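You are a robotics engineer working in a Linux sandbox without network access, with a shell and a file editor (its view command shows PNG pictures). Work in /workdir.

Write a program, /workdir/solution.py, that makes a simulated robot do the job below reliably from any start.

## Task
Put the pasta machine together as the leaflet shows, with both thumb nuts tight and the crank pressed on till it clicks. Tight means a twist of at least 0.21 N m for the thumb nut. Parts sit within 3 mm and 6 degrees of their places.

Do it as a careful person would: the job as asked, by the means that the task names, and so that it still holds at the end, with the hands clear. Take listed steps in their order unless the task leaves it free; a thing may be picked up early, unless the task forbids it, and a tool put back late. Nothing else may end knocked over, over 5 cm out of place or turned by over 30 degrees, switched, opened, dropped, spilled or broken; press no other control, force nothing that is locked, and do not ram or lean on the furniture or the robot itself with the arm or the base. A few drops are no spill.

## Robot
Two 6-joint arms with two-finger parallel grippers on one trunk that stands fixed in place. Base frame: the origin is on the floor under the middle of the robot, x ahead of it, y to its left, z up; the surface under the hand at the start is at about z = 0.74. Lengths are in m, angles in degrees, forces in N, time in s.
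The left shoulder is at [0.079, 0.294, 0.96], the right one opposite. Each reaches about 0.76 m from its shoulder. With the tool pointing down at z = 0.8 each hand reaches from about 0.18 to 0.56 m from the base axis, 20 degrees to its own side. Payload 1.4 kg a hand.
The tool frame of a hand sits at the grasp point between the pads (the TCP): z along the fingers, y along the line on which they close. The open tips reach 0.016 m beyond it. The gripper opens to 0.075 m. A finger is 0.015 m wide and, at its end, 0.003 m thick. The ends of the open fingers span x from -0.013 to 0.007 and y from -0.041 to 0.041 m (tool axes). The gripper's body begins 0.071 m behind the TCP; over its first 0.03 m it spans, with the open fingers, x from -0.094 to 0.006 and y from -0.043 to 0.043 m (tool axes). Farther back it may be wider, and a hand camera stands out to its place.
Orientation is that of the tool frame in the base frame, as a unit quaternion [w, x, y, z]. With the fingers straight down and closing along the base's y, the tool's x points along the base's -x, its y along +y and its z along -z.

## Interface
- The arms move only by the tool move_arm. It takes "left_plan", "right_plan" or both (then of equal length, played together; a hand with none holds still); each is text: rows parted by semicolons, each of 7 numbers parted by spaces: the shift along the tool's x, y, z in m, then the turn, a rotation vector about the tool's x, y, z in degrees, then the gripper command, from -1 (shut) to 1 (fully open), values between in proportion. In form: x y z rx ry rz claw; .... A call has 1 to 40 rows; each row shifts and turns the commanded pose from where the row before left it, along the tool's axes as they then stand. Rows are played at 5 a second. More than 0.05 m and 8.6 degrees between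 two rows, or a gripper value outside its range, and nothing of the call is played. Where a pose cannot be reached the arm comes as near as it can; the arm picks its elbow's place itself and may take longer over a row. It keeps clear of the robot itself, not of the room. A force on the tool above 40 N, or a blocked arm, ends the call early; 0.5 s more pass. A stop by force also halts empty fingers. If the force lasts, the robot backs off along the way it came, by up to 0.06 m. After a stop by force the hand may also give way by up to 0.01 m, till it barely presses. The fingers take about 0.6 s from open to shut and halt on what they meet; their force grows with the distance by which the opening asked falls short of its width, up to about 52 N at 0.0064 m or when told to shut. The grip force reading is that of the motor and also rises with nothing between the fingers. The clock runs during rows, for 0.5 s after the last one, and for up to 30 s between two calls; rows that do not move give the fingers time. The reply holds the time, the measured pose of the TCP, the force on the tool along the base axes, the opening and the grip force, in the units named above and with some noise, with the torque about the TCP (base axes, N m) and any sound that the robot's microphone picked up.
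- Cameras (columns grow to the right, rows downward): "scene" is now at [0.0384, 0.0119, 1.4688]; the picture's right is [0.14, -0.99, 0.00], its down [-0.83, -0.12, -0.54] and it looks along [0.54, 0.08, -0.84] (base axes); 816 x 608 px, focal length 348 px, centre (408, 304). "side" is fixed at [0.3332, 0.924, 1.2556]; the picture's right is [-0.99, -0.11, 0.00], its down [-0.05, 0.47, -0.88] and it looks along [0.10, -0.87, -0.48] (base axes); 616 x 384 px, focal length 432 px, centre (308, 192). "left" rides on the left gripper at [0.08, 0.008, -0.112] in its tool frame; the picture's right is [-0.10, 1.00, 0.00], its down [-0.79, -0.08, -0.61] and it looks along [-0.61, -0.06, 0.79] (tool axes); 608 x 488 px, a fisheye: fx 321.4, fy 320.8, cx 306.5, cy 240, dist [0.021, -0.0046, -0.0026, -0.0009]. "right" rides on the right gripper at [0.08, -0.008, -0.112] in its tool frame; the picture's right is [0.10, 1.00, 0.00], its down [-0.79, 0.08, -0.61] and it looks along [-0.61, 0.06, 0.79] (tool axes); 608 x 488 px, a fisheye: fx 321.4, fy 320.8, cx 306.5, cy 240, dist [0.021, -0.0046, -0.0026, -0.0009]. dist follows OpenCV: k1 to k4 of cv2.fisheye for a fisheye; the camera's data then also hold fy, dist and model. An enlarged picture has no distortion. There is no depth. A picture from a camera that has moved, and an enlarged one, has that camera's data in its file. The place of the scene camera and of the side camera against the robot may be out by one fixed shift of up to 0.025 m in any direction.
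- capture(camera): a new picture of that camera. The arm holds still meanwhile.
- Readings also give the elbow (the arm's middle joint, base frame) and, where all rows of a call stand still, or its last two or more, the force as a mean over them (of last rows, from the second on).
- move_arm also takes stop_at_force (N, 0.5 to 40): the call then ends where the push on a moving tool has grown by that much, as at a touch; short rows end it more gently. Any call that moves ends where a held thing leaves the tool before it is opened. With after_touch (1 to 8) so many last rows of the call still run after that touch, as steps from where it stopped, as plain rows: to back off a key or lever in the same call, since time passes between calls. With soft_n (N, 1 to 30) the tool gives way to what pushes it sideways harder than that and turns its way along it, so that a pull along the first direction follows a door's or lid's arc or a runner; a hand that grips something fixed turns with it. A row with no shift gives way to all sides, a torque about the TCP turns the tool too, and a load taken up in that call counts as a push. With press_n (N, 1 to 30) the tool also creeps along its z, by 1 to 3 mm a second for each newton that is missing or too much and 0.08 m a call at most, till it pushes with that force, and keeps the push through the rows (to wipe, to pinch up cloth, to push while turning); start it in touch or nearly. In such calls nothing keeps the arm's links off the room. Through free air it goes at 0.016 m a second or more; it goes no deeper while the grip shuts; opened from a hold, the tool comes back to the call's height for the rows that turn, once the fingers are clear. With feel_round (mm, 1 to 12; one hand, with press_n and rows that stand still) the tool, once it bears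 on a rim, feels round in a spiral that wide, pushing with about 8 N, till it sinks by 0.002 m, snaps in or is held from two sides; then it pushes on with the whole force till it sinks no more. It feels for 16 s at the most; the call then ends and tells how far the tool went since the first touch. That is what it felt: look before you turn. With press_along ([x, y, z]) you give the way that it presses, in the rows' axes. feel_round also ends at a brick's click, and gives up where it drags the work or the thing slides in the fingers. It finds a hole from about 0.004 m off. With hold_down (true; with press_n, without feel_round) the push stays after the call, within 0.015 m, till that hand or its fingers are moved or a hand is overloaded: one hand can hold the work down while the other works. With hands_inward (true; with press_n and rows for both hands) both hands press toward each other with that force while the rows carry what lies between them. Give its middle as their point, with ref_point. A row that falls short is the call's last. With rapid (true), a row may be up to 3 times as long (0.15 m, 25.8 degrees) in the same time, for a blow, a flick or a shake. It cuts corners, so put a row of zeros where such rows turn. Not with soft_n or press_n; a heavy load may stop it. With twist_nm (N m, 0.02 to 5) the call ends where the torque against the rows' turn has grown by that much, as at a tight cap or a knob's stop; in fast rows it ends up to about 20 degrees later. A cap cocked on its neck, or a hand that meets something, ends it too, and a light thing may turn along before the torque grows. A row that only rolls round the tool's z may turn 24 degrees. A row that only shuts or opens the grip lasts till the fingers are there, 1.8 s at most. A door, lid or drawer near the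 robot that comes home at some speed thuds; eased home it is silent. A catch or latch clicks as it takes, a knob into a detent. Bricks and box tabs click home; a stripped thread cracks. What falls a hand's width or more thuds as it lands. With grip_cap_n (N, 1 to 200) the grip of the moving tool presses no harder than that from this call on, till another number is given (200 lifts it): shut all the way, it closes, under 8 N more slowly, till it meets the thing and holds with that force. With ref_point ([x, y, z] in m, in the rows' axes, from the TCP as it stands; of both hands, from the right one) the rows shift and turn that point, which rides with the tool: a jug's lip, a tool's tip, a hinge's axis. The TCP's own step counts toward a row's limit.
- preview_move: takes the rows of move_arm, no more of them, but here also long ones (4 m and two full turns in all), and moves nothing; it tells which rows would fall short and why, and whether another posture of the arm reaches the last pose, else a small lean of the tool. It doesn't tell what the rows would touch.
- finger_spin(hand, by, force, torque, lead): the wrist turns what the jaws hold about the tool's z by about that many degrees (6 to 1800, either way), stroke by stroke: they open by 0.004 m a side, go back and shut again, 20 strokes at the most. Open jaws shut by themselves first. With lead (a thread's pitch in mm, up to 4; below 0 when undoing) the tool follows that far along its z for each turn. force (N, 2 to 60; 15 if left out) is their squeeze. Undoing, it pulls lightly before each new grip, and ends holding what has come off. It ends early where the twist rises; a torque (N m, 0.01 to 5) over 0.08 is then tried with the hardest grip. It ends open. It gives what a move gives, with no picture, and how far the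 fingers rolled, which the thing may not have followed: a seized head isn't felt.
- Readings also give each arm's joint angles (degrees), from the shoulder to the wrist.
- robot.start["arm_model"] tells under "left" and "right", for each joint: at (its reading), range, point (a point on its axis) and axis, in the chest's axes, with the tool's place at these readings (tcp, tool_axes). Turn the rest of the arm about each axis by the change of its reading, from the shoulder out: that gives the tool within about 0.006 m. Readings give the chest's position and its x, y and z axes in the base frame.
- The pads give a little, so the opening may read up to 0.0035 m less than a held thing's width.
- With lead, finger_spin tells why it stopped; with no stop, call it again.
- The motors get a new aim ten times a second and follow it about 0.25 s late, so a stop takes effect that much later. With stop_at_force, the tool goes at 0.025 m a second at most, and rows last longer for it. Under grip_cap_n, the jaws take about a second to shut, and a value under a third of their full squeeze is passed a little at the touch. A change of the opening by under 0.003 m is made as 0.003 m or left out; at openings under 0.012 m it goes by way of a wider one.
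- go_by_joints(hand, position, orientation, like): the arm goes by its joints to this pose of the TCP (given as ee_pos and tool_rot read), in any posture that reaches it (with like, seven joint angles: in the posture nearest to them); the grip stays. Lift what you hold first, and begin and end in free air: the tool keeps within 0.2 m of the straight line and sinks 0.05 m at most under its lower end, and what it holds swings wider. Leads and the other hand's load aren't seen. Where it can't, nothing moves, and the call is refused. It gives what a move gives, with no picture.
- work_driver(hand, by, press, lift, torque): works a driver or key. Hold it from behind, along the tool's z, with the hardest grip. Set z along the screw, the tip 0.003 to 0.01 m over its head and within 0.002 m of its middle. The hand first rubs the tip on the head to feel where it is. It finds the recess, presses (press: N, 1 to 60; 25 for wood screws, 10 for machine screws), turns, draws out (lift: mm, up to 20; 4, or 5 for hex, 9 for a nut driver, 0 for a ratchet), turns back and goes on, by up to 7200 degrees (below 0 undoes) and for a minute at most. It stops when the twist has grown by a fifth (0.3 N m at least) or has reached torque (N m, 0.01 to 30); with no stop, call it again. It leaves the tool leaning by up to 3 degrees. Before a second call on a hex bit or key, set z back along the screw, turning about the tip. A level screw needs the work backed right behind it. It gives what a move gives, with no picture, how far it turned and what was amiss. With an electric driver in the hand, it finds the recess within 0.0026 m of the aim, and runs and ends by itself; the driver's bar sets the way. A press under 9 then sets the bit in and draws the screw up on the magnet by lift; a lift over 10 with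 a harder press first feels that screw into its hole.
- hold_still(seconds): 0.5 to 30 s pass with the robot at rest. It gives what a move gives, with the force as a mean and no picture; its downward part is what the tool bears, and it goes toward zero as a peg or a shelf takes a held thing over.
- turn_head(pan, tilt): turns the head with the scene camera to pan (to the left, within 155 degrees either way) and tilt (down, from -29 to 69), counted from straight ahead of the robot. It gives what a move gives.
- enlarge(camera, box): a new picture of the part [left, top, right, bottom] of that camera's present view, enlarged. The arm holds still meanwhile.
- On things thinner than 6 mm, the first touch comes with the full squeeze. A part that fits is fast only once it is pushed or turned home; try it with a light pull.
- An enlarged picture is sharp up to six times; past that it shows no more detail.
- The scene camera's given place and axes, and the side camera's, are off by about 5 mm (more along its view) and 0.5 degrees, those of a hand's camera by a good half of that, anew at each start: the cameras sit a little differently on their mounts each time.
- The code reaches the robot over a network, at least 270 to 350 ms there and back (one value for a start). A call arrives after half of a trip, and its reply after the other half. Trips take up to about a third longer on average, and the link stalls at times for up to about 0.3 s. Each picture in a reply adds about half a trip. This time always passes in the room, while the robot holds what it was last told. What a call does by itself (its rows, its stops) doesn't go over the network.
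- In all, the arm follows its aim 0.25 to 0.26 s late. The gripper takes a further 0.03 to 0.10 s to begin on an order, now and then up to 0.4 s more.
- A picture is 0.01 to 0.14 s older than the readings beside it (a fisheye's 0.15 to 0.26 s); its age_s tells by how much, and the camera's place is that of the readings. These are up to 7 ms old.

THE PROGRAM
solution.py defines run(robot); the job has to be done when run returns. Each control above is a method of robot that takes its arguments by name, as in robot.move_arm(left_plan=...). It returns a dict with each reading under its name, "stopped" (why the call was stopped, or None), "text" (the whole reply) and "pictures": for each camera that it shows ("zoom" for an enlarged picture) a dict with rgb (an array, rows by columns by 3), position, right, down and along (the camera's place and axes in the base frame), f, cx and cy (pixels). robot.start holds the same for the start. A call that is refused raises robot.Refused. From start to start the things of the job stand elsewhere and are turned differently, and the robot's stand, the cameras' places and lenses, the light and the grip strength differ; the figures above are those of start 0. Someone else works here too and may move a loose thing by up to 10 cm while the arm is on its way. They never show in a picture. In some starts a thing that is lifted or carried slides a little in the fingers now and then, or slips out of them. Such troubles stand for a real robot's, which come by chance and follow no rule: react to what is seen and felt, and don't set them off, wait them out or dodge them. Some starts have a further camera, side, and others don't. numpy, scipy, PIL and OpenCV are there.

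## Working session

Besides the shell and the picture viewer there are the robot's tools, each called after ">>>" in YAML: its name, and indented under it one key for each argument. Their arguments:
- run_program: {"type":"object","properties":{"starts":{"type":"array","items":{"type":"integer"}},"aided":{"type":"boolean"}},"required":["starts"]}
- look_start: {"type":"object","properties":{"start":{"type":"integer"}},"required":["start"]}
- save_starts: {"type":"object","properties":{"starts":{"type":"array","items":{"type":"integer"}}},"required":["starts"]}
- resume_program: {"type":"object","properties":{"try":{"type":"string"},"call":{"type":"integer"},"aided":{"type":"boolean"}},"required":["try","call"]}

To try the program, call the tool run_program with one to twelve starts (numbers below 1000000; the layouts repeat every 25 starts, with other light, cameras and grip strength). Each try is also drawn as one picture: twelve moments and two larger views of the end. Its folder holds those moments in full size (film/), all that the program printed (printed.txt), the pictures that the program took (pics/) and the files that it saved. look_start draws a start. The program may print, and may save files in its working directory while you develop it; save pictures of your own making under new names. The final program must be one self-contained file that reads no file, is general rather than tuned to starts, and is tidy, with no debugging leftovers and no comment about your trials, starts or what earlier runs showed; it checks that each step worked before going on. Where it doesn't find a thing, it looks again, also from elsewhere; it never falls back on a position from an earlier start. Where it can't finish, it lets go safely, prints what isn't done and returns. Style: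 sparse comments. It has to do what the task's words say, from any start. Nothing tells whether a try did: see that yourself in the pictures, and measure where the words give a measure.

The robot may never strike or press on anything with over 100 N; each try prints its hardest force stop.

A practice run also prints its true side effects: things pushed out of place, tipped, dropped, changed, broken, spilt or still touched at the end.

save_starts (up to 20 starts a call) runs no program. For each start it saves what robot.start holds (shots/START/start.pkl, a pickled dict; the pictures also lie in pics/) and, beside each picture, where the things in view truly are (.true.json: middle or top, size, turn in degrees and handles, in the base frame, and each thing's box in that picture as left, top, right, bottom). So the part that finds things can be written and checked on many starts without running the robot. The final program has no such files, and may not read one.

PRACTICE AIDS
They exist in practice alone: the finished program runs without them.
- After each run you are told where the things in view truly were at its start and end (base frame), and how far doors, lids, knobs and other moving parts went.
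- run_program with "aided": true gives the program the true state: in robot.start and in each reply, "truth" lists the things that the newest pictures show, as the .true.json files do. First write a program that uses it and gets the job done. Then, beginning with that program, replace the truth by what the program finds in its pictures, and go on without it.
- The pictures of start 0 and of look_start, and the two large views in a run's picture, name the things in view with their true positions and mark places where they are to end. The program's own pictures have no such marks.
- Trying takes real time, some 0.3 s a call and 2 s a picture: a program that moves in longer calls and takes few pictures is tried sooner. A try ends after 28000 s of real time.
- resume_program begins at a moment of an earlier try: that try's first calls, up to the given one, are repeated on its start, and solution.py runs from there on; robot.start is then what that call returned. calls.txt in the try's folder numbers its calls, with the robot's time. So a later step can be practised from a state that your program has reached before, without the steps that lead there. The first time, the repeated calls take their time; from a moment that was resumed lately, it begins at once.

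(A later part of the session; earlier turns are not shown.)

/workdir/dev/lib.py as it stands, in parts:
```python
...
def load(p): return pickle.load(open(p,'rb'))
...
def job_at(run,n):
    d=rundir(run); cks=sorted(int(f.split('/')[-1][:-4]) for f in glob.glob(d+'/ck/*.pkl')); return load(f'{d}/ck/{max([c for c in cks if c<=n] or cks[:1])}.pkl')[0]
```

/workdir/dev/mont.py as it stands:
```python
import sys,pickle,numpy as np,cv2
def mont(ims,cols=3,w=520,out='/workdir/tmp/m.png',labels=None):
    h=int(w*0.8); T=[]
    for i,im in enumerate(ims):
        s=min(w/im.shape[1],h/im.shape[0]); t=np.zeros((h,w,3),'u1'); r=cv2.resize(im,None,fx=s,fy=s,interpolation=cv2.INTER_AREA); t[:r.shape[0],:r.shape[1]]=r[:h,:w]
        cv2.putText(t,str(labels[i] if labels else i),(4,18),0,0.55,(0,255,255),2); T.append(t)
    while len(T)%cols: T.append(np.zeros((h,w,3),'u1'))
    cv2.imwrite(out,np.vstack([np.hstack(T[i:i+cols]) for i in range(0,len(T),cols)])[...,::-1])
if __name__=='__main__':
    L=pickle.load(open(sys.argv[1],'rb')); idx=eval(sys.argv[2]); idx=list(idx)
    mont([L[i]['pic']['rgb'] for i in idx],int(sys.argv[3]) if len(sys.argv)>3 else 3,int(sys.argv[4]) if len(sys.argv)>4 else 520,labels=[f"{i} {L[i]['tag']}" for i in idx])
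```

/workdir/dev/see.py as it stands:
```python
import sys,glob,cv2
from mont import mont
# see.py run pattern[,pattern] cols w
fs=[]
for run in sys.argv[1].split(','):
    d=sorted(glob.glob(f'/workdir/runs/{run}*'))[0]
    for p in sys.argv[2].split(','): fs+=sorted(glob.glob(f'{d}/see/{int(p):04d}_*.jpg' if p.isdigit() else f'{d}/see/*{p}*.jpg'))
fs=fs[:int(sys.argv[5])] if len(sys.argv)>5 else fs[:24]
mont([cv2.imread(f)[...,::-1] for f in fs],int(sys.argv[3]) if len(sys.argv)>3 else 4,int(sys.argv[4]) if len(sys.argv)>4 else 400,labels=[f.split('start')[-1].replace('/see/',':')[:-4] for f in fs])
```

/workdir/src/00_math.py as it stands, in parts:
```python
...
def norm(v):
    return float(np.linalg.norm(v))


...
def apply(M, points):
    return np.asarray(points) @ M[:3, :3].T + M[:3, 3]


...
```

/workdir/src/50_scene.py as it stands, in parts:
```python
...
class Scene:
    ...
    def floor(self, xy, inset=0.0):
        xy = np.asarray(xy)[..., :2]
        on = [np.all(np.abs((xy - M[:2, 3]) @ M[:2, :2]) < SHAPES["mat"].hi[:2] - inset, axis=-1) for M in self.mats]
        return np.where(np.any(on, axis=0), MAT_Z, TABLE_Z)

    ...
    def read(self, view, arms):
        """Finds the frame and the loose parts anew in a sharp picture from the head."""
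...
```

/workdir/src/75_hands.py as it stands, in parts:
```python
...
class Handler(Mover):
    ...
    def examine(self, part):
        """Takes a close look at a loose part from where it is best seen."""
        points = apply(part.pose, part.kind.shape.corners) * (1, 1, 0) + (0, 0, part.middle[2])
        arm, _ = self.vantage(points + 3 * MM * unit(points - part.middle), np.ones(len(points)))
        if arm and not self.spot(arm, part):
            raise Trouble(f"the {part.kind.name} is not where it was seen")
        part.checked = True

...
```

```bash
cd /workdir; cat src/40_arm.py src/70_moves.py
```

```text
# ---------------------------------------------------------------- moving and looking

class Trouble(Exception):
    """A move or a check has failed; the step may be tried again."""


class Link:
    def __init__(self, robot):
        self.robot, self.reading, self.clicks = robot, dict(robot.start), 0

    def call(self, control, **arguments):
        try:
            reply = getattr(self.robot, control)(**arguments)
        except self.robot.Refused as refusal:
            raise Trouble(f"{control} was refused: {refusal}") from refusal
        self.clicks += any(sound in str(reply.get("heard")) for sound in ("snap", "click"))
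        self.reading.update({key: value for key, value in reply.items() if key != "pictures"})
        return reply

    def picture(self, camera, box=None):
        if box is None:
            return self.call("capture", camera=camera)["pictures"][camera]
        return self.call("enlarge", camera=camera, box=[int(v) for v in box])["pictures"]["zoom"]


class Arm(Linkage):
    """An arm with its calibration: a shift of the base, joint offsets, and the camera's seat on the hand."""

    SPREAD = np.r_[[0.012] * 3, [1.5] * 3, [4] * 3, [0.0025] * 3, [0.006] * 3]
    PLAY, STICK = 0.15, 0.2

    def __init__(self, link, name):
        super().__init__(link.robot.start, name)
        self.link, self.name = link, name
        self.errors, self.calibrated = np.zeros(15), False
        self.read = self.reading()
        self.command, self.sag, self.way, self.slack = self.read.copy(), np.zeros(6), np.zeros(6), 0.0
        self.lens = View(link.robot.start["pictures"][name])
        self.mount = inv(self.forward(self.read)) @ self.lens.pose
        self.tints, self.claw, self.load = [], 1.0, None

    def value(self, key):
        return np.array(self.link.reading[f"{self.name}_{key}"])

    def reading(self):
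        """The joint angles, sharpened by the tool's pose, which is read more finely."""
        q = self.from_listed(self.value("joint angles"))
        T = pose(Rotation.from_quat(np.roll(self.value("tool_rot"), -1)).as_matrix(), self.value("ee_pos"))
        back, weights = inv(self.forward(q)), np.repeat([1e4, 1e3], 3)
        J = np.array([untwist(back @ A) * weights / 0.01 for A in self.forward(q + 0.01 * np.eye(6))]).T
        return q + np.linalg.solve(J.T @ J + np.eye(6) / 0.04 ** 2, J.T @ (untwist(back @ T) * weights))

    def update(self):
        before, self.read = self.read, self.reading()
        self.slack = float(np.clip(self.slack - (self.read - before)[0], -self.PLAY, self.PLAY))

    @property
    def q(self):
        return self.read + self.slack * np.eye(6)[0]

    @property
    def opening(self):
        return float(self.value("finger_gap"))

    def tool_at(self, q, errors=None):
        errors = self.errors if errors is None else errors
        return shift(errors[:3]) @ self.forward(q + errors[3:9])

    def camera_at(self, q, errors=None):
        errors = self.errors if errors is None else errors
        return self.tool_at(q, errors) @ self.mount @ twist(errors[9:])

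    @property
    def pose(self):
        return self.tool_at(self.q)

    def bodies(self, q=None):
        q = self.q if q is None else q
        return [*zip(LINKS, self.chain(q)), (Shape(hand_shape(self.opening).solids + CAMERA), self.tool_at(q))]

    def room(self, q, bodies):
        """Roughly how far the forearm and the hand keep from some bodies in each posture."""
        frames = [*self.chain(q), self.tool_at(q)]
        return np.min([shape.distance((inv(M) @ frames[i] @ np.r_[centre, 1])[:, :3]) - radius for shape, M in bodies
                       for i, centre, radius in (*BULGES, *((-1, *ball) for ball in BALLS))], 0)

    def solve(self, T):
        q, margin = self.inverse(shift(-self.errors[:3]) @ T)
        q = q - self.errors[3:9]
        return q, np.where(margin > -90, self.margin(q), -90)

    def rows(self, commands):
        """The rows that lead through commanded joint angles, each with the angles at its end."""
        last = self.command
        for q in np.clip(commands, self.low + 0.2, self.high - 0.2):
            for n in itertools.count(1):
                between = np.linspace(last, q, n + 1)
                poses = self.forward(between)
                steps = np.array([untwist(inv(A) @ B) for A, B in zip(poses, poses[1:])])
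                steps[:, 3:] = np.degrees(steps[:, 3:])
                if np.all(np.linalg.norm(steps.reshape(-1, 2, 3), axis=2) < (0.045, 8.3)):
                    break
            yield from zip((" ".join(f"{v:.6f}" for v in (*step, self.claw)) for step in steps), between[1:])
            last = q

    def play(self, commands, **settings):
        """Plays commanded joint angles, and tells why that was cut short, if it was."""
        rows = list(self.rows(commands))
        for first in range(0, len(rows), 40):
            texts, aims = zip(*rows[first:first + 40])
            give = self.command - self.read
            reply = self.link.call("move_arm", **{f"{self.name}_plan": "; ".join(texts)}, **settings)
            self.update()
            self.command = aims[-1]
            track(self)  #dev
            stopped = reply["stopped"] or next((key for key in reply if "out of reach" in key), None)
            if stopped:
                self.command = self.read + (self.sag + self.bearing(self.read) if reply["stopped"] else give)
                self.way = np.zeros(6)
                return stopped
        return None

    def follow(self, path, forces=None):
        """Takes the joints along a path, leading each by its sag, its friction, and the forces to exert on the way."""
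        commands, last = [], self.q
        for q, exerted in zip(path, forces or itertools.repeat(())):
            self.way = np.where(np.abs(q - last) > 0.06, np.sign(q - last), self.way)
            commands.append(q + self.sag + self.lead() + self.bearing(q, exerted))
            last = q
        return self.play(commands)

    def bearing(self, q, forces=()):
        if self.load:
            kind = self.load.part.kind
            forces = [*forces, (WEIGHTS[kind.name] * Z, apply(self.load.pose, kind.shape.middle))]
        return sum(self.deflection(q, force, point) for force, point in forces)

    def lead(self):
        return self.way * (self.STICK + self.PLAY * np.eye(6)[0])

    def twist(self):
        """The torque about the roll joint, by how far it trails its command."""
        return float(((self.command - self.read - self.sag - self.lead()) * self.STIFFNESS)[5])

    def joints(self, poses):
        q, margin = self.solve(np.asarray(poses))
        if np.min(margin) < 0.5:
            raise Trouble(f"out of the {self.name} arm's reach")
        return q

    def straight(self, T, step=0.02, start=None):
        """Joint angles along the straight way to a pose."""
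        start = self.pose if start is None else start
        distance, degrees = gap(start, T)
        n = int(max(distance / step, degrees / 7)) + 1
        return self.joints([blend(start, T, (i + 1) / n) for i in range(n)])

    def run(self, path, within=2 * MM, tries=3):
        """Follows a path through free air and corrects the end by the readings."""
        drift = self.sag - np.clip(self.sag, -0.7, 0.7)
        self.sag, self.command = self.sag - drift, self.command - drift
        goal, sag, before = path[-1], self.sag, np.inf
        for _ in range(tries):
            stopped = self.follow(path)
            distance, degrees = gap(self.pose, self.tool_at(goal))
            if stopped or (min(distance, before) > within + 6 * MM and distance > 0.7 * before):
                self.sag = sag
                self.follow([self.q])
                raise Trouble(f"the {self.name} arm was stopped: {stopped or 'something is in its way'}")
            miss, before, path = goal - self.q, distance, [goal]
            self.sag = self.sag + miss * np.where(np.abs(miss) > 0.3, 0.9, 0.7) / max(np.abs(miss).max() / 4, 1)
            if distance < within and degrees < 0.6 + 300 * within:
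                return

    def go(self, T, within=2 * MM, step=0.02, tries=3):
        self.run(self.straight(T, step), within, tries)

    def bear(self, q, force, rows=2):
        """Pushes with the finger tips from a posture."""
        return self.follow([q] * rows, [[(force, TIP)]] * rows)

    def touch(self, T, direction, beyond, step=0.004):
        """Moves to a pose at which something should be met, and aims a little beyond it."""
        return self.follow(self.straight(shift(direction * beyond) @ T, step))

    def set_opening(self, opening):
        self.claw = float(np.clip(2 * opening / FULL_GAP - 1, -1, 1))

    def openings(self):
        """The least and the greatest opening on the way to the one asked for."""
        return sorted([self.opening, self.opening if self.load else (self.claw + 1) / 2 * FULL_GAP])

    def grip(self, opening, newtons=200):
        self.set_opening(opening)
        self.play([self.command], grip_cap_n=newtons)

    def look(self, points=None):
        """A picture from the hand, enlarged round some points, and the hand as it stands in it."""
        box = None
        if points is not None:
            pixels = self.lens.placed(self.camera_at(self.q)).pixels(points)
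            size = np.array(self.lens.image.shape[1::-1])
            middle = np.clip((pixels.min(0) + pixels.max(0)) / 2, 70, size - 70)
            half = np.clip(np.ptp(pixels, axis=0) / 2 + 8, 55, 190)
            box = [*np.maximum(middle - half, 0), *np.minimum(middle + half, size)]
        picture = self.link.picture(self.name, box)
        self.update()
        view = View(picture, 95 * np.median(self.tints, 0), True)
        return view.placed(self.camera_at(self.q)), (hand_shape(self.opening), self.pose)

    def calibrate(self, sights, shape, F):
        """Fits the errors to sights of a shape at pose F: joint angles with its pose as the camera saw it."""
        def residuals(scaled):
            rows = [scaled]
            for q, seen in sights:
                M = self.camera_at(q, scaled * self.SPREAD) @ seen
                rows += [(apply(M, shape.middle) - apply(F, shape.middle)) / (0.8 * MM), logm(M @ inv(F)) / 0.003]
            return np.concatenate(rows)

        best = least_squares(residuals, self.errors / self.SPREAD, loss="soft_l1", f_scale=2.5)
        self.errors = best.x * self.SPREAD
        return best.fun[15:].reshape(-1, 6)
# ---------------------------------------------------------------- getting about


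class Mover:
    """Both arms in the scene: free ways, parking, and calibration on the frame."""

    def __init__(self, robot):
        self.link, self.scene = Link(robot), Scene()
        self.arms = [Arm(self.link, "left"), Arm(self.link, "right")]
        self.pan = robot.start["head pan, tilt"][0]

    def surroundings(self, arm, place, others=(), **spacing):
        held = [arm.load.part] if arm.load else []
        return np.vstack([self.scene.points(place, *held, **spacing), gather(others, place, 0, 1.2), [(0, 0, 9)]])

    def rooms(self, arm, path, points, openings=None):
        """How far the forearm, the hand and its load keep from things along a path."""
        tools, frames, tree, openings = arm.tool_at(path), arm.chain(path), cKDTree(points), openings or arm.openings()
        room = np.min([tree.query((frames[i] @ np.r_[centre, 1])[:, :3])[0] - r for i, centre, r in BULGES], 0)
        points = points[np.all(np.abs(points - tools[:, :3, 3].mean(0)) < np.ptp(tools[:, :3, 3], axis=0) + 0.25, axis=1)]
        room = np.minimum(room, clearance(tools, *openings, points))
        lowest = extremes(tools, openings[1])[..., 2].min(1)
        if arm.load:
            shape, poses = arm.load.part.kind.shape, tools @ arm.load.pose
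            for i, M in enumerate(poses):
                near = points[np.linalg.norm(points - apply(M, shape.middle), axis=1) < shape.size / 2 + 0.03]
                room[i] = min(room[i], shape.distance(apply(inv(M), near)).min(initial=1))
                lowest[i] = min(lowest[i], apply(M, shape.skin(10 * MM))[:, 2].min())
        return np.minimum(room, lowest - MAT_Z)

    def leeway(self, arm, T, way, points, openings=None):
        """Postures along a straight way from a tool pose, as far as the arm reaches and comes no nearer to things."""
        path, margins = arm.solve(np.array([shift(way * t) @ T for t in np.linspace(0, 1, int(norm(way) / 0.01) + 2)]))
        rooms = self.rooms(arm, path, points, openings)
        good = (margins > min(2, margins[0] - 0.3)) & (rooms > np.minimum(np.maximum.accumulate(rooms), 6 * MM) - 2.5 * MM)
        count = max(np.cumprod(good & (margins > 0.6)).sum(), 1)
        return path[:count], rooms[:count]

    def backed(self, arm, T, way, opening):
        """The posture for a tool pose that is moved along a way as far as may be."""
        arm.joints(T)
        return self.leeway(arm, T, way, self.surroundings(arm, T[:3, 3]), [opening] * 2)[0][-1]

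    def withdraw(self, arm, way, within=8 * MM):
        path = self.leeway(arm, arm.pose, way, self.surroundings(arm, arm.pose[:3, 3]), [arm.opening] * 2)[0]
        arm.run(path[1:] if len(path) > 1 else [arm.q], within)

    def way_out(self, arm, q, wanted, others):
        """A straight way from a posture to where the hand has room, and the room at both its ends."""
        T = arm.tool_at(q)
        points = self.surroundings(arm, T[:3, 3], others, far=0.45)
        best, rooms = q[None], self.rooms(arm, q[None], points)
        sideways = spin(2, np.arange(0, 360, 45))[:, :3, 0]
        for way in unit([Z, -T[:3, 2], Z - T[:3, 2], *(sideways + 1.5 * Z), *(sideways + 0.2 * Z)]):
            if rooms[-1] > wanted - 3 * MM:
                break
            path, found = self.leeway(arm, T, 0.12 * way, points)
            end = np.minimum(found, wanted).argmax() + 1
            if found[end - 1] > rooms[-1] + 2 * MM:
                best, rooms = path[:end], found[:end]
        return best, rooms[0], rooms[-1]

    def move(self, arm, goal, within, others=()):
        """Goes by joints: straight out of and into tight places, and raised as far as it takes to pass over things."""
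        wanted, best = 0.024 if arm.calibrated else 0.028, (-np.inf, None)
        (out, _, leaving), (back, there, arriving) = (self.way_out(arm, q, wanted, others) for q in (arm.q, goal))
        if there < 0:
            raise Trouble(f"no room for the {arm.name} arm")
        ends, points = np.array([out[-1], back[-1]]), self.surroundings(arm, arm.base, others, near=0, far=1.2)
        for rises in sorted(itertools.product((0, 4, 9, 15, 23, 33), repeat=2), key=lambda r: sum(r) + max(r) / 9):
            knots = [ends[0], *(np.clip(q + rise * np.array([0, -1, 0, 1, 0, 0]), arm.low + 3, arm.high - 3) if rise else q
                                for q, rise in zip(ends, rises)), ends[1]]
            path = np.vstack([np.linspace(a, b, int(np.abs((b - a) * [3, 3, 2, 1.2, 1, 1]).max() / 6) + 2)[1:]
                              for a, b in zip(knots, knots[1:])])
            offs = np.linalg.norm(arm.tool_at(path)[:, None, :3, 3] - arm.tool_at(ends)[:, :3, 3], axis=2)
            needed = np.minimum(wanted, (np.array([leaving, arriving]) - 3 * MM + 0.15 * offs).min(1))
            spare = (self.rooms(arm, path, points) - needed).min()
            if spare > best[0]:
                best = (spare, [knots[i] for i in (1, 2) if rises[i - 1]])
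            if spare > 0:
                break
        note("way", arm.name, len(out), leaving / MM, len(back), there / MM, arriving / MM, best[0] / MM, len(best[1]))  #dev
        if best[0] < -0.01:
            raise Trouble(f"no free way for the {arm.name} arm")
        corners = [*out[1:][-1:], *(q for knot in best[1] for q in (knot, knot))]
        arm.run([*out[1:], *corners, back[-1]], within if len(back) == 1 else max(within, 6 * MM))
        if len(back) > 1:
            arm.run(back[-2::-1], within)

    def travel(self, arm, goal, within=6 * MM):
        for other in self.arms:
            if other is not arm:
                self.park(other)
        self.move(arm, goal, within)

    def park(self, arm, bearing=95, fold=(0, 12, 76)):
        goal = np.clip([self.pan + (bearing if arm.name == "left" else -bearing), *fold, 0, 0], arm.low + 6, arm.high - 6)
        if np.abs(goal - arm.q).max() > 8:
            self.move(arm, goal, 0.03)

    def overview(self, take):
        """A picture from the head, and the arms in it; an arm that hides the mats is moved and painted out."""
        for arm in self.arms:
            self.park(arm)
        picture, shown = take(), []
        view = View(picture)
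        centre = np.mean(self.scene.mats, 0)[:3, 3] if self.scene.mats else view.on_plane(view.centre, MAT_Z)[0]
        grid = np.stack(np.meshgrid(np.linspace(-0.17, 0.17, 12), np.linspace(-0.46, 0.46, 30), [0]), -1).reshape(-1, 3)
        eye = view.pose[:3, 3]
        rays = unit(centre + apply(turn(Z, self.pan), grid) - eye)
        for arm in self.arms:
            if np.mean(trace(arm.bodies(), eye, rays)[3] >= 0) < 0.08:
                shown += arm.bodies()
                continue
            hidden = covered(view, arm.bodies()) > 0
            self.park(arm, -60, (27, -25, 72))
            second = take()["rgb"]
            hidden &= covered(view, arm.bodies()) == 0
            gain = np.median(((picture["rgb"][::8, ::8] + 1.0) / (second[::8, ::8] + 1.0)).reshape(-1, 3), 0)
            picture = {**picture, "rgb": np.where(hidden[..., None], np.uint8(np.clip(second * gain, 0, 255)), picture["rgb"])}
        return picture, shown

    def survey(self):
        if self.scene.frame is None:
            self.find_bench()
        corners = np.c_[np.tile(self.scene.region, (2, 1)), np.repeat([TABLE_Z, TABLE_Z + 0.1], 4)]
        picture, arms = self.overview(lambda: stitch(self.link, corners))
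        self.scene.read(View(picture, self.scene.white), arms)

    def locate_frame(self):
        scene = self.scene
        for arm in self.arms:
            self.park(arm)
        view = View(self.link.picture("scene"), scene.white).placed(scene.eye)
        pixels = view.pixels(padded(FRAME, scene.frame, 0.06))
        box = np.clip([*pixels.min(0), *pixels.max(0)], 0, np.tile(view.image.shape[1::-1], 2))
        view = View(self.link.picture("scene", box), scene.white).placed(scene.eye)
        scene.sight_frame(view)
        show("located", view, [(FRAME, scene.frame)], [], scene.frame[:2, 3] / MM, heading(scene.frame[:3, 0]))  #dev

    def find_bench(self):
        first, tilt = self.link.reading["head pan, tilt"]
        for pan in (0, 0, -20, 20, -45, 45):
            if pan:
                self.link.call("turn_head", pan=first + pan, tilt=tilt)
            self.pan, self.scene = first + pan, Scene()
            if self.scene.find_bench(self.overview(lambda: self.link.picture("scene"))[0]):
                self.pan = heading(self.scene.bench[:3, 0])
                return
        raise Trouble("the frame and the mats were not found")

    def views(self, arm, middle, count):
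        """Postures, as unlike each other as may be, from which the hand's camera sees a point."""
        random, n = np.random.default_rng(len(self.scene.failures + self.scene.phantoms)), 6000
        toward = unit(np.c_[random.uniform(-1.3, 1.3, (n, 2)), -np.ones(n)])
        distances = random.uniform(0.23, 0.42, n)
        right = unit(np.cross(random.normal(size=(n, 3)), toward))
        cameras = np.tile(np.eye(4), (n, 1, 1))
        cameras[:, :3] = np.stack([right, np.cross(toward, right), toward, middle - toward * distances[:, None]], -1)
        tools = cameras @ spin(0, random.uniform(-28, -12, n)) @ spin(1, random.uniform(-15, 15, n)) @ inv(arm.mount)
        q, margins = arm.solve(tools)
        good = (margins > 12) & (extremes(tools, FULL_GAP)[..., 2].min(1) > TABLE_Z + 0.21) & (lean_of(tools) < 60)
        good[good] = clearance(tools[good], FULL_GAP, FULL_GAP, gather(self.scene.fixtures, middle, 0, 0.6)) > 0.025
        q, chosen = q[good], []
        near = np.exp(-8 * distances[good])
        for _ in range(min(count, len(q))):
            apart = [np.linalg.norm((q - other) * [2, 1.5, 1.5, 1, 1.3, 0.6], axis=1) for other in chosen]
            chosen.append(q[np.argmax(near * (np.min(apart, 0) if apart else 1 / (9 + lean_of(tools[good]))))])
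        return chosen[:1] + sorted(chosen[1:], key=lambda q: q[5])

    def vantage(self, points, needs):
        """Takes a hand to where its camera best sees some points; gives the arm, and which of them it sees."""
        middle = np.average(points, 0, needs)
        for arm in sorted(self.arms, key=lambda arm: norm(arm.base - middle)):
            postures = self.views(arm, middle, 12)
            if postures:
                seen = [in_sight(self.scene.bodies(), arm.camera_at(q)[:3, 3], points) for q in postures]
                best = int(np.argmax(seen @ needs * np.r_[1.1, np.ones(len(seen) - 1)]))
                arm.claw = 1.0
                self.travel(arm, postures[best], 0.02)
                return arm, seen[best]
        return None, np.ones(len(points), bool)

    def sight(self, arm, view, hand, reach):
        """The frame's pose as a picture from the hand shows it."""
        scene = self.scene
        others = [hand, *(part.body for part in scene.parts if norm(part.middle - scene.frame[:3, 3]) < 0.3)]
        spread = np.repeat([reach / MM, reach / MM / 5], 3)
        found = refine(view, FRAME, scene.frame, spread, others, reach, max(reach / 9, 1.5 * MM))
        return fit(view, FRAME, found.pose, spread, others, MM, anchor=scene.frame) if reach > 0.012 else found

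    def calibrate(self, arm):
        scene, sights, arm.errors = self.scene, [], np.zeros(15)
        arm.tints = arm.tints or [scene.white / scene.white[1]]
        for q in self.views(arm, apply(scene.frame, FRAME.middle), 8):
            self.travel(arm, q, 0.02)
            self.link.call("hold_still", seconds=0.5)
            view, hand = arm.look(apply(scene.frame, FRAME.corners))
            found = self.sight(arm, view, hand, 0.045 if len(sights) < 4 else 0.015)
            show("cal", view, [(FRAME, found.pose)], [hand], found.support, gap(found.pose, scene.frame))  #dev
            if found.support > 0.4:
                sights.append((arm.q, inv(view.pose) @ found.pose))
                misses = arm.calibrate(sights, FRAME, scene.frame)
        arm.calibrated = len(sights) >= 5 and np.median(np.linalg.norm(misses, axis=1)) < 4
        note("calibrated", arm.name, len(sights), arm.errors[:3] / MM, arm.errors[3:9], arm.errors[9:] / MM, sights and np.linalg.norm(misses, axis=1))  #dev
        if not arm.calibrated:
            scene.failures.append(arm.pose)
            raise Trouble(f"the {arm.name} hand's camera does not agree with the head's")

    def balance(self, arm, view, others):
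        """Sets a picture's white by the mats in it, and keeps their tint for the hand's other pictures."""
        size = view.image.shape[1::-1]
        pixels = np.stack(np.meshgrid(*(np.linspace(8, n - 8, 24) for n in size)), -1).reshape(-1, 2)
        seen = view.shows(pixels) & (self.scene.floor(view.on_plane(pixels, MAT_Z), 0.012) > TABLE_Z)
        seen &= trace(others, view.pose[:3, 3], view.rays(pixels))[3] < 0
        if seen.sum() > 100:
            view.white = np.median(view.colours(pixels[seen]), 0) + 1
            arm.tints.append(view.white / view.white[1])
```

```bash
cd /workdir; sed -n '340,362p;465,548p' runs/040_start50/log.txt | grep -av " way " | cut -c1-190
```

```text
422 plan back gear side block [0.41 -0.15 0.76] 1.84 (1 141) False
424 SEE spot block 0.74 0.74 [-0.83 0.28 -1.47] 1.66
426 at grip [-0.24 0.22 -0.86] [0.28 -0.02 -0.40 0.57 0.22 0.09]
427 gripped 18.50 19.00 [-0.35 0.32 -0.92]
428 lifted 18.50 [0.19 -0.52 -0.28 0.40 0.16 0.04] [-1.80 -1.60 -0.80]
429 SEE held block 0.72 [-0.79 0.48 1.97] [0.43 0.46 0.18] 1.00 1
429 MARK taken t=815 real=974 cpu=148
429 shortfall 0
431 SETBACK the right arm was stopped: stopped in row 4 (right hand): the held thing left the tool; the commanded pose is now the measured one
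431 SETBACK the block has slipped out of the hand
441 SURVEY [420.52 78.49] 93.45 guar0.73 feed0.79 keep0.76 keep0.70 bloc0.77 bloc0.72 cran0.41 nut0.61 nut0.60
441 plan back gear side block [0.45 -0.06 0.75] 15.98 (1 121) True
445 SEE spot block 0.56 0.66 [-2.11 -0.10 -0.18] 2.94
451 at grip [0.15 0.25 0.74] [0.35 -0.48 0.12 0.31 0.07 0.11]
452 gripped 18.70 19.00 [3.53 0.67 1.31]
454 lifted 18.70 [0.28 -0.87 0.13 -0.04 0.08 0.18] [-0.10 -0.30 -3.50]
455 SEE held block 0.78 [-0.32 0.62 2.45] [-0.57 -0.84 0.07] 1.00 1
455 MARK taken t=866 real=1033 cpu=167
565 aside guard 10.24 (1 0)
568 SEE spot guard 0.73 0.72 [-1.26 0.15 -1.92] 1.39
573 at grip [0.68 -0.77 -0.68] [0.28 0.39 0.27 -0.06 -0.29 0.15]
574 gripped 13.40 13.40 [0.71 -1.07 -0.80]
576 lifted 13.40 [0.44 -0.03 -0.12 -0.12 -0.36 0.19] [0.90 0.40 -4.60]
577 SEE held guard 0.63 [-1.01 1.12 10.40] [-0.85 -0.22 -0.16] 1.00 1
577 MARK taken t=1059 real=1262 cpu=181
581 SEE held guard 0.74 [0.12 -0.17 -0.04] [-0.19 -0.17 0.13] 1.00 0.50
584 laid 0 [0.84 2.23 -1.41]
586 MARK laid t=1074 real=1274 cpu=181
586 plan crank side keeper [0.68 -0.31 0.76] 11.81 (1 57) False
589 SEE spot keeper 0.47 0.62 [-3.32 -2.48 -4.64] 0.98
594 at grip [-0.07 -0.63 -0.94] [0.07 0.54 -0.45 0.69 -0.07 -0.28]
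595 gripped 0 27.00 [-3.91 -3.20 -2.16]
597 SETBACK the keeper was not gripped
607 SURVEY [420.24 78.53] 93.49 guar0.60 feed0.84 keep0.51 cran0.42 nut0.60 nut0.60
607 plan crank side keeper [0.70 -0.33 0.76] 6.79 (1 84) False
611 SEE spot keeper 0.47 0.62 [-2.64 -3.27 -6.24] 1.50
616 at grip [2.92 0.71 0.86] [0.20 -0.22 1.40 -0.69 -0.05 -0.14]
617 gripped 26.20 27.00 [3.99 2.03 0.80]
619 lifted 26.20 [0.20 -0.24 -0.12 -0.51 -0.05 -0.05] [5.80 -1.10 -2.50]
620 SEE held keeper 0.48 [-6.58 0.15 0.28] [0.40 -6.05 0.84] 1.00 1
620 MARK taken t=1136 real=1341 cpu=201
620 shortfall 0
622 SETBACK the right arm was stopped: stopped in row 5 (right hand): the held thing left the tool; the commanded pose is now the measured one
622 SETBACK the keeper has slipped out of the hand
632 SURVEY [420.26 78.53] 93.50 guar0.60 feed0.84 keep0.56 cran0.42 nut0.61 nut0.60
632 plan crank side keeper [0.67 -0.21 0.76] 12.85 (1 43) False
635 SETBACK the right arm was stopped: something is in its way
645 SURVEY [420.23 78.53] 93.49 guar0.60 feed0.84 keep0.61 cran0.42 nut0.61 nut0.60
645 plan crank side keeper [0.67 -0.21 0.76] 18.85 (1 43) False
648 SEE spot keeper 0.37 0.49 [0.84 -1.70 -2.51] 1.00
654 at grip [2.12 0.16 0.15] [0.20 -0.63 0.70 -0.68 0.23 -0.04]
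655 gripped 26.40 27.00 [1.63 0.66 0.22]
657 lifted 26.40 [0.16 -0.64 -0.32 -0.21 0.22 0.07] [-8.20 -2.60 -0.60]
658 SEE held keeper 0.42 [-4.26 0.08 8.57] [0.99 -2.39 1.14] 1.00 1
658 MARK taken t=1221 real=1439 cpu=233
658 shortfall 0
660 SETBACK the right arm was stopped: stopped in row 4 (right hand): the held thing left the tool; the commanded pose is now the measured one
660 SETBACK the keeper has slipped out of the hand
670 SURVEY [420.24 78.53] 93.49 guar0.60 feed0.83 keep0.78 cran0.42 nut0.61 nut0.60
670 plan crank side keeper [0.66 -0.23 0.76] 12.77 (1 85) False
674 SEE spot keeper 0.65 0.48 [-6.06 -9.62 -4.44] 2.84
674 SETBACK the keeper lies otherwise than planned for
684 SURVEY [420.26 78.53] 93.50 guar0.60 feed0.83 keep0.53 cran0.41 nut0.61 nut0.60
684 plan crank side keeper [0.65 -0.25 0.76] 15.67 (1 85) False
686 SEE spot keeper 0.55 0.56 [6.44 8.85 -4.19] 0.92
690 at grip [-2.32 -0.93 -0.04] [0.23 -0.81 1.18 -1.08 0.61 0.63]
691 gripped 0 27.00 [-3.39 -1.51 -0.39]
693 SETBACK the keeper was not gripped
703 SURVEY [420.27 78.53] 93.49 guar0.60 feed0.84 keep0.78 cran0.42 nut0.60 nut0.60
703 plan crank side keeper [0.67 -0.23 0.76] 14.25 (1 42) False
705 SEE spot keeper 0.43 0.56 [-2.33 -4.93 -6.26] 1.42
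709 at grip [0.25 -0.29 0.47] [0.06 -0.77 1.30 -0.75 0.16 0.39]
710 gripped 26.00 27.00 [0.05 -0.03 0.73]
712 SETBACK the right arm was stopped: stopped in row 4 (right hand): the held thing left the tool; the commanded pose is now the measured one
712 SETBACK the keeper has slipped out of the hand
722 SURVEY [420.25 78.53] 93.49 guar0.59 feed0.84 keep0.77 cran0.42 nut0.60 nut0.60
722 plan crank side keeper [0.66 -0.23 0.76] 21.18 (1 43) False
725 SEE spot keeper 0.32 0.42 [-2.75 -3.02 -4.31] 1.22
730 at grip [0.58 0.20 1.00] [-0.14 0.03 -0.47 0.19 0.26 0.10]
731 gripped 26.20 27.00 [0.76 -0.25 0.89]
733 lifted 26.20 [-0.14 -0.54 -0.01 -0.25 0.56 0.08] [0.10 0.40 -2.10]
734 SEE held keeper 0.64 [-4.25 0.27 11.21] [4.22 1.07 -5.65] 1.00 1
734 MARK taken t=1387 real=1636 cpu=299
```

```bash
cd /workdir/dev; rm -f ../tmp/m.png; ls ../runs/040_start50/see | grep -a "^0*\(589\|611\|620\|648\|658\|686\|705\|725\|734\|577\)_"; python3 see.py 040_start50 "*589_*,*611_*,*620_*,*648_*,*658_*,*686_*,*705_*,*725_*,*734_*" 3 520
```

```text
0577_held.jpg
0577_held.pkl
0589_spot.jpg
0589_spot.pkl
0611_spot.jpg
0611_spot.pkl
0620_held.jpg
0620_held.pkl
0648_spot.jpg
0648_spot.pkl
0658_held.jpg
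0658_held.pkl
0686_spot.jpg
0686_spot.pkl
0705_spot.jpg
0705_spot.pkl
0725_spot.jpg
0725_spot.pkl
0734_held.jpg
0734_held.pkl
```

View /workdir/tmp/m.png

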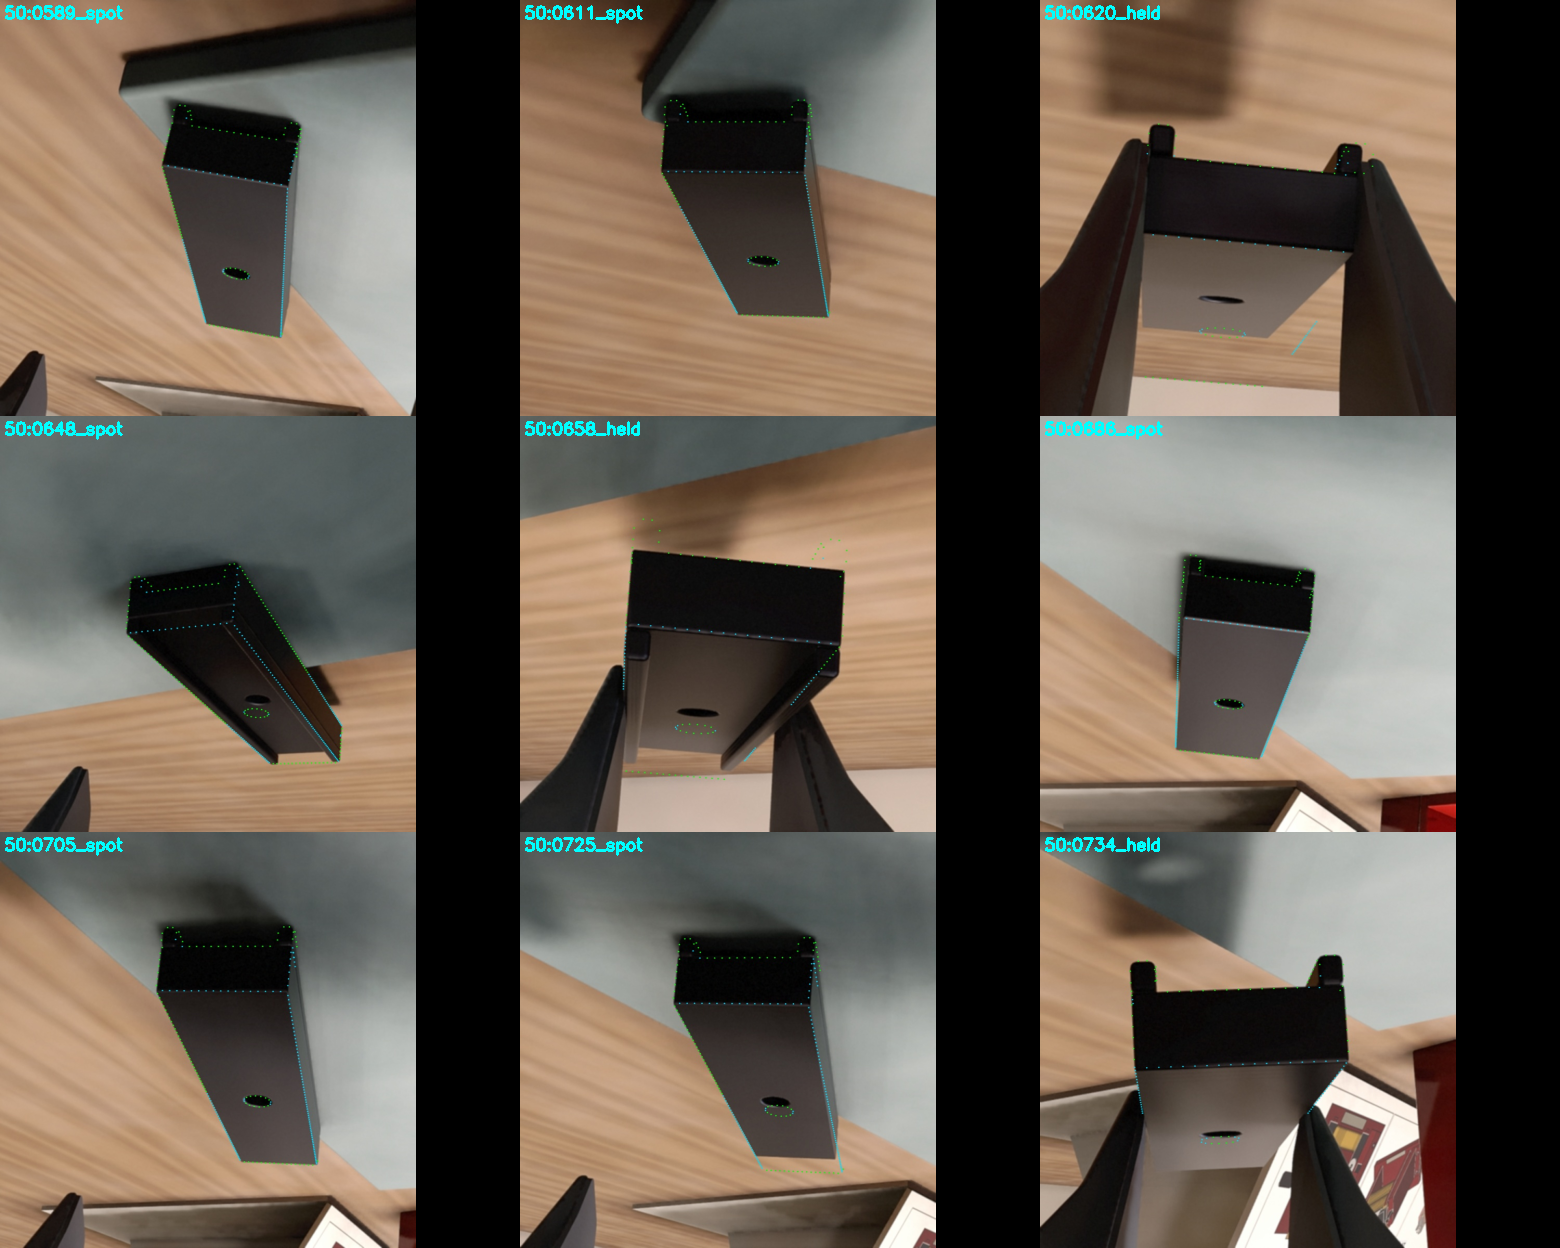

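```bash
cd /workdir; sed -n 1,80p dev/harness.py | cut -c1-220; grep -n "def seen" -A8 dev/lib.py | cut -c1-200; cat tmp/fakeall.txt | uniq -c
```

```text
import os; os.environ.setdefault('OPENBLAS_NUM_THREADS','1'); os.environ.setdefault('OMP_NUM_THREADS','1')
import lib, traceback, resource
from lib import *
cv2.setNumThreads(1)
S=dict(n=0,t=0,k=0); T0=time.time()
def fmt(x):
    if isinstance(x,(float,np.floating)): return f'{x:.4g}' if abs(x)<.1 else f'{x:.2f}'
    if isinstance(x,np.ndarray): return '['+' '.join(f'{v:.2f}' if isinstance(v,(float,np.floating)) else str(v) for v in x.ravel())+']'
    if isinstance(x,(tuple,list)): return '('+' '.join(map(fmt,x))+')'
    return str(x)
def note(*a): LOG.write(f"{S['n']} "+' '.join(map(fmt,a))+'\n'); LOG.flush()
def show(name,view,items,others=(),*a):
    note('SEE',name,*a); k=min(1.5,800/max(view.image.shape))
    cv2.imwrite(f"see/{S['n']:04d}_{name}.jpg",draw(view,items,k,others,.75)[...,::-1])
    pickle.dump(dict(pose=view.pose,white=view.white,items=items,others=list(others),pic=S.get('pic')),open(f"see/{S['n']:04d}_{name}.pkl",'wb'))
def show_survey(sc,v):
    note('SURVEY',sc.frame[:2,3]*1e3,heading(sc.frame[:3,0]),*[f'{p.kind.name[:4]}{p.merit:.2f}' for p in sc.loose()])
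    im=draw(v,[p.body for p in sc.parts]+[(FRAME,sc.frame)],.75,sc.fixtures,.75); cv2.imwrite(f"see/{S['n']:04d}_survey.jpg",im[...,::-1])
def mark(job,label='',**k):
    note('MARK',label,f"t={S['t']:.0f} real={time.time()-T0:.0f} cpu={time.process_time():.0f}"); pickle.dump((job,k),open(f"ck/{S['n']}.pkl",'wb'))
def track(a):
    with open('track.pkl','ab') as f: pickle.dump(dict(n=S['n'],t=S['t'],name=a.name,cmd=a.command.copy(),read=a.read.copy(),q=a.q,pose=a.pose,sag=a.sag.copy(),w=np.r_[a.value('ft_force'),a.value('ft_torque')],gap=a.open
lib.track=track
lib.note,lib.show,lib.show_survey,lib.mark=note,show,show_survey,mark
class Counting:
    def __init__(s,rb): s.rb=rb; s.start=rb.start; s.Refused=rb.Refused
    def __getattr__(s,name):
        f=getattr(s.rb,name)
        def g(**k):
            S['n']+=1
            try: r=f(**k)
            except s.rb.Refused as e: note('REFUSED',name,e); raise
            S['t']=r.get('time',S['t']); S['r']=r
            if r.get('pictures') and name in('capture','enlarge'):
                p=dict(list(r['pictures'].values())[0]); p['rgb']=cv2.imencode('.png',p['rgb'],[cv2.IMWRITE_PNG_COMPRESSION,1])[1]; pickle.dump(p,open(f"raw/{S['n']}.pkl",'wb')); S['pic']=S['n']
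            RAW.write(f"{S['n']} {name} { {a:(b if not isinstance(b,str) else b.count(';')+1) for a,b in k.items()} } | "+' '.join(f'{a}={r[a]}' for a in r if a not in KNOWN and r[a] is not None)+'\n'); RAW.flush()
            return r
        return g
KNOWN={'text','pictures','arm_model','truth','chest position','chest axes','head pan, tilt'}|{f'{h}_{k}' for h in('left','right') for k in('ee_pos','tool_rot','ft_force','ft_torque','finger_gap','finger_force','joint ang
def run(robot,main,resume):
    global LOG,RAW
    for d in('see','ck','raw'): os.makedirs(d,exist_ok=True)
    LOG=open('log.txt','w'); RAW=open('raw.txt','w'); rb=Counting(robot); copyreg.pickle(Counting,lambda c:(int,(0,))); extra={}
    if resume:
        S['n']=int(resume[1]); job,extra=load(f'/workdir/runs/{resume[0]}/ck/{resume[1]}.pkl'); job.link.robot=rb; job.__class__=getattr(lib,'Job',lib.Handler)
    else: job=getattr(lib,'Job',lib.Handler)(rb)
    g=dict(vars(lib)); g.update(extra); g['S']=S; exec(main,g)
    try: g['main'](job)
    except Exception: note(traceback.format_exc()); print(traceback.format_exc()[-700:])
    (note if os.path.exists(f"ck/{S['n']}.pkl") else mark)(*(() if os.path.exists(f"ck/{S['n']}.pkl") else (job,)),'end'); note('mem',resource.getrusage(resource.RUSAGE_SELF).ru_maxrss//1024)
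61:def seen(run,n,name=''):
62-    """(view, record) of a logged fit"""
63-    d=rundir(run); rec=load(sorted(glob.glob(f'{d}/see/{n:04d}_{name}*.pkl'))[0]); return View(pic(d,rec['pic']),rec['white'],True).placed(rec['pose']),rec
64-def pic(run,n):
65-    d=load(f'{rundir(run)}/raw/{n}.pkl'); d['rgb']=cv2.imdecode(d['rgb'],1); return d
66-def filepic(f):
67-    d=json.load(open(f+'.json')); d['rgb']=cv2.imread(f+'.png')[...,::-1].copy(); return d
68-def _copy(s):
69-    v=View.__new__(View); v.__dict__.update(s.__dict__); return v
```

```bash
cd /workdir; cat > /tmp/a.py <<'E'
from lib import *
import re
rows=[]
for d in sorted(glob.glob('/workdir/runs/0[34][0-9]_start*')):
    if not os.path.exists(d+'/see') or int(d.split('/')[-1][:3])<38: continue
    cks=sorted(glob.glob(d+'/ck/*.pkl'),key=lambda f:int(f.split('/')[-1][:-4]))
    if len(cks)<3: continue
    try: job=load(cks[2])[0]
    except Exception as e: print(d,e); continue
    sc=job.scene; L=open(d+'/log.txt').read().split('\n')
    for i,l in enumerate(L):
        m=re.match(r'(\d+) SEE spot (.*?) ([\d.]+) ([\d.]+) \[',l)
        if not m or float(m[3])<.4: continue
        n=int(m[1]); rec=load(f'{d}/see/{n:04d}_spot.pkl'); shape,M=rec['items'][0]; kind=KINDS[m[2]]
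        if kind.lift: continue
        skin=apply(M,kind.shape.skin()); h=(skin[:,2]-sc.floor(skin,.004)).min(); c=apply(M,kind.shape.middle)
        held=None;side=None
        for l2 in L[i+1:i+9]:
            m2=re.match(r'\d+ SEE held .*? ([\d.]+) \[(.*?)\]',l2)
            if m2: held=np.array(m2[2].split(),float); break
            if 'SETBACK' in l2: break
        for l2 in L[i-1:i-4:-1]:
            if ' way ' in l2: side=l2.split()[2]; break
        if side is None: continue
        base=np.array([.079,.294*(1 if side=='left' else -1)])
        rows.append((d.split('/')[-1],n,m[2],side,norm(c[:2]-base),h/MM,held))
pickle.dump(rows,open('/workdir/tmp/spotz.pkl','wb'))
R=np.array([r[4] for r in rows]); H=np.array([r[5] for r in rows]); Zs=np.array([r[6][2] if r[6] is not None else np.nan for r in rows])
for a,b in zip((0,.25,.3,.35,.4,.45,.5,.55,.6),(.25,.3,.35,.4,.45,.5,.55,.6,.8)):
    m=(R>=a)&(R<b)&(np.abs(H)<12); print(a,b,m.sum(),'height',np.round(np.percentile(H[m],[10,50,90]),1),'held z',np.round(np.nanpercentile(Zs[m],[10,50,90]),1))
for k in sorted({r[2] for r in rows}):
    m=np.array([r[2]==k for r in rows])&(np.abs(H)<12)&np.isfinite(Zs)
    if m.sum()>3: print(k,m.sum(),np.round(np.percentile(H[m],[10,50,90]),1),np.round(np.percentile(Zs[m],[10,50,90]),1),'slope',np.polyfit(H[m],np.clip(Zs[m],-8,8),1).round(2),np.corrcoef(H[m],np.clip(Zs[m],-8,8))[0,1].round(2))
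import matplotlib; matplotlib.use('Agg'); import matplotlib.pyplot as P
f,ax=P.subplots(1,2,figsize=(14,6))
for k in sorted({r[2] for r in rows}):
    m=np.array([r[2]==k for r in rows]); ax[0].plot(R[m],H[m],'.',label=k); ax[1].plot(H[m],Zs[m],'.',label=k)
ax[0].set_ylim(-12,8); ax[1].set_xlim(-12,8); ax[1].set_ylim(-8,13); ax[0].legend(); ax[0].grid(); ax[1].grid(); P.savefig('/workdir/tmp/m.png')
E
rm -f tmp/m.png; ./py /tmp/a.py
```

```text
0 0.25 47 height [-1.9 -0.3  0.9] held z [-0.9  0.5  2.1]
0.25 0.3 36 height [-1.6  0.4  1.5] held z [-1.5 -0.4  1.5]
0.3 0.35 34 height [-1.7 -0.1  1.6] held z [-1.4 -0.3  2. ]
0.35 0.4 28 height [-4.3 -0.5  1.6] held z [-2.5 -0.3  4.4]
0.4 0.45 23 height [-3.2 -1.1  2.6] held z [-3.1  0.8  4. ]
0.45 0.5 34 height [-4.5 -1.4  2.1] held z [-3.9  1.   3.3]
0.5 0.55 21 height [-5.8 -0.7  5.1] held z [-1.4  0.1  5.2]
0.55 0.6 22 height [-4.8 -0.3  4.3] held z [-6.7 -0.2  2.7]
0.6 0.8 10 height [-2.4  0.2  3. ] held z [-4.8 -0.   2.7]
block 76 [-3.  -0.8  2.8] [-2.6  0.3  2.6] slope [-0.55 -0.16] -0.55
crank 10 [-3.3 -1.1  1.9] [-1.9  1.2  3. ] slope [-0.66  0.07] -0.68
gear 57 [-0.4  0.6  2.5] [-2.4 -0.4  1.4] slope [-0.92  0.39] -0.76
guard 29 [-6.  -2.8 -0.1] [-4.5  1.7  4.9] slope [-0.66 -0.76] -0.43
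keeper 30 [-4.1 -1.7  1.6] [-1.5  0.9  4.1] slope [-0.97 -0.32] -0.75
nut 26 [-1.6  0.4  2.2] [-2.2 -0.3  1.4] slope [-0.48 -0.15] -0.59Traceback (most recent call last):
  File "/tmp/a.py", line 34, in <module>
    import matplotlib; matplotlib.use('Agg'); import matplotlib.pyplot as P
    ^^^^^^^^^^^^^^^^^
ModuleNotFoundError: No module named 'matplotlib'
```

```bash
cd /workdir; for d in runs/03[89]_* runs/040_*; do n=$(grep -ac "MARK taken" $d/log.txt); echo "$(basename $d) takes=$n : $(grep -a "slipped out\|not gripped\|not where\|otherwise" $d/log.txt | sed 's/SETBACK the //; s/ has slipped out of the hand/ SLIP/; s/ was not gripped/ NG/; s/ is not where it was seen/ NW/; s/ lies otherwise than planned for/ OTH/' | head -12 | tr '\n' ';')"; done; cat tmp/fakeall.txt | uniq -c
```

```text
038_start26 takes=9 : 432 gear NW;450 gear NW;468 gear NW;486 gear NW;502 gear NW;520 gear NW;538 gear NW;570 gear NW;587 gear NW;604 gear NW;620 gear NW;
038_start27 takes=8 : 367 gear NW;378 gear NW;388 gear NW;523 gear NW;534 gear NW;545 gear NW;634 gear NW;645 gear NW;656 gear NW;
038_start28 takes=20 : 369 block SLIP;504 nut SLIP;522 nut NG;815 feed table NW;827 feed table NW;855 feed table NW;
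038_start29 takes=3 : 170 gear NW;192 gear NW;214 gear NW;257 gear NW;
038_start30 takes=2 : 138 gear NW;150 gear NW;163 gear NW;238 gear NW;250 gear NW;262 gear NW;274 gear NW;286 gear NW;311 gear OTH;323 gear NW;335 gear NW;380 gear NW;
038_start31 takes=23 : 245 frame is not where it was;658 nut OTH;816 nut NW;
038_start32 takes=12 : 373 block NW;388 block NW;
038_start33 takes=15 : 143 gear NW;568 nut OTH;581 nut NW;
039_start35 takes=25 : 
039_start36 takes=23 : 346 block NG;707 nut OTH;718 nut OTH;1078 crank NW;
039_start37 takes=21 : 230 smooth roller NG;
039_start39 takes=22 : 
039_start40 takes=22 : 470 keeper SLIP;512 keeper OTH;689 nut OTH;712 nut SLIP;
039_start42 takes=21 : 488 keeper NG;508 keeper NG;520 keeper OTH;537 keeper NG;
039_start45 takes=23 : 184 drive roller SLIP;385 block SLIP;533 block SLIP;553 block NG;800 nut OTH;812 nut NW;
039_start47 takes=21 : 455 nut OTH;833 crank SLIP;
040_start50 takes=25 : 431 block SLIP;597 keeper NG;622 keeper SLIP;660 keeper SLIP;674 keeper OTH;693 keeper NG;712 keeper SLIP;1186 crank OTH;
040_start51 takes=20 : 
040_start54 takes=14 : 421 nut OTH;440 nut NW;459 nut OTH;478 nut NW;497 nut NW;516 nut OTH;535 nut NW;554 nut NW;573 nut NW;592 nut OTH;611 nut NW;630 nut OTH;
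040_start55 takes=23 : 896 guard NG;
040_start63 takes=11 : 785 block NW;848 block OTH;954 block NW;1017 block OTH;1051 block NW;1074 block OTH;1115 block NW;
040_start68 takes=16 : 503 keeper OTH;
040_start71 takes=23 : 458 nut OTH;893 feed table NG;
040_start73 takes=15 : 199 smooth roller SLIP;518 nut NW;529 nut NW;540 nut NW;552 nut NW;563 nut NW;574 nut OTH;603 nut OTH;614 nut NW;624 nut NW;641 nut NW;
      1 0 calls 585 simtime 798 cpu 38 fitted 19
      1 1 calls 570 simtime 799 cpu 38 fitted 19
      1 2 calls 577 simtime 801 cpu 37 fitted 19
```

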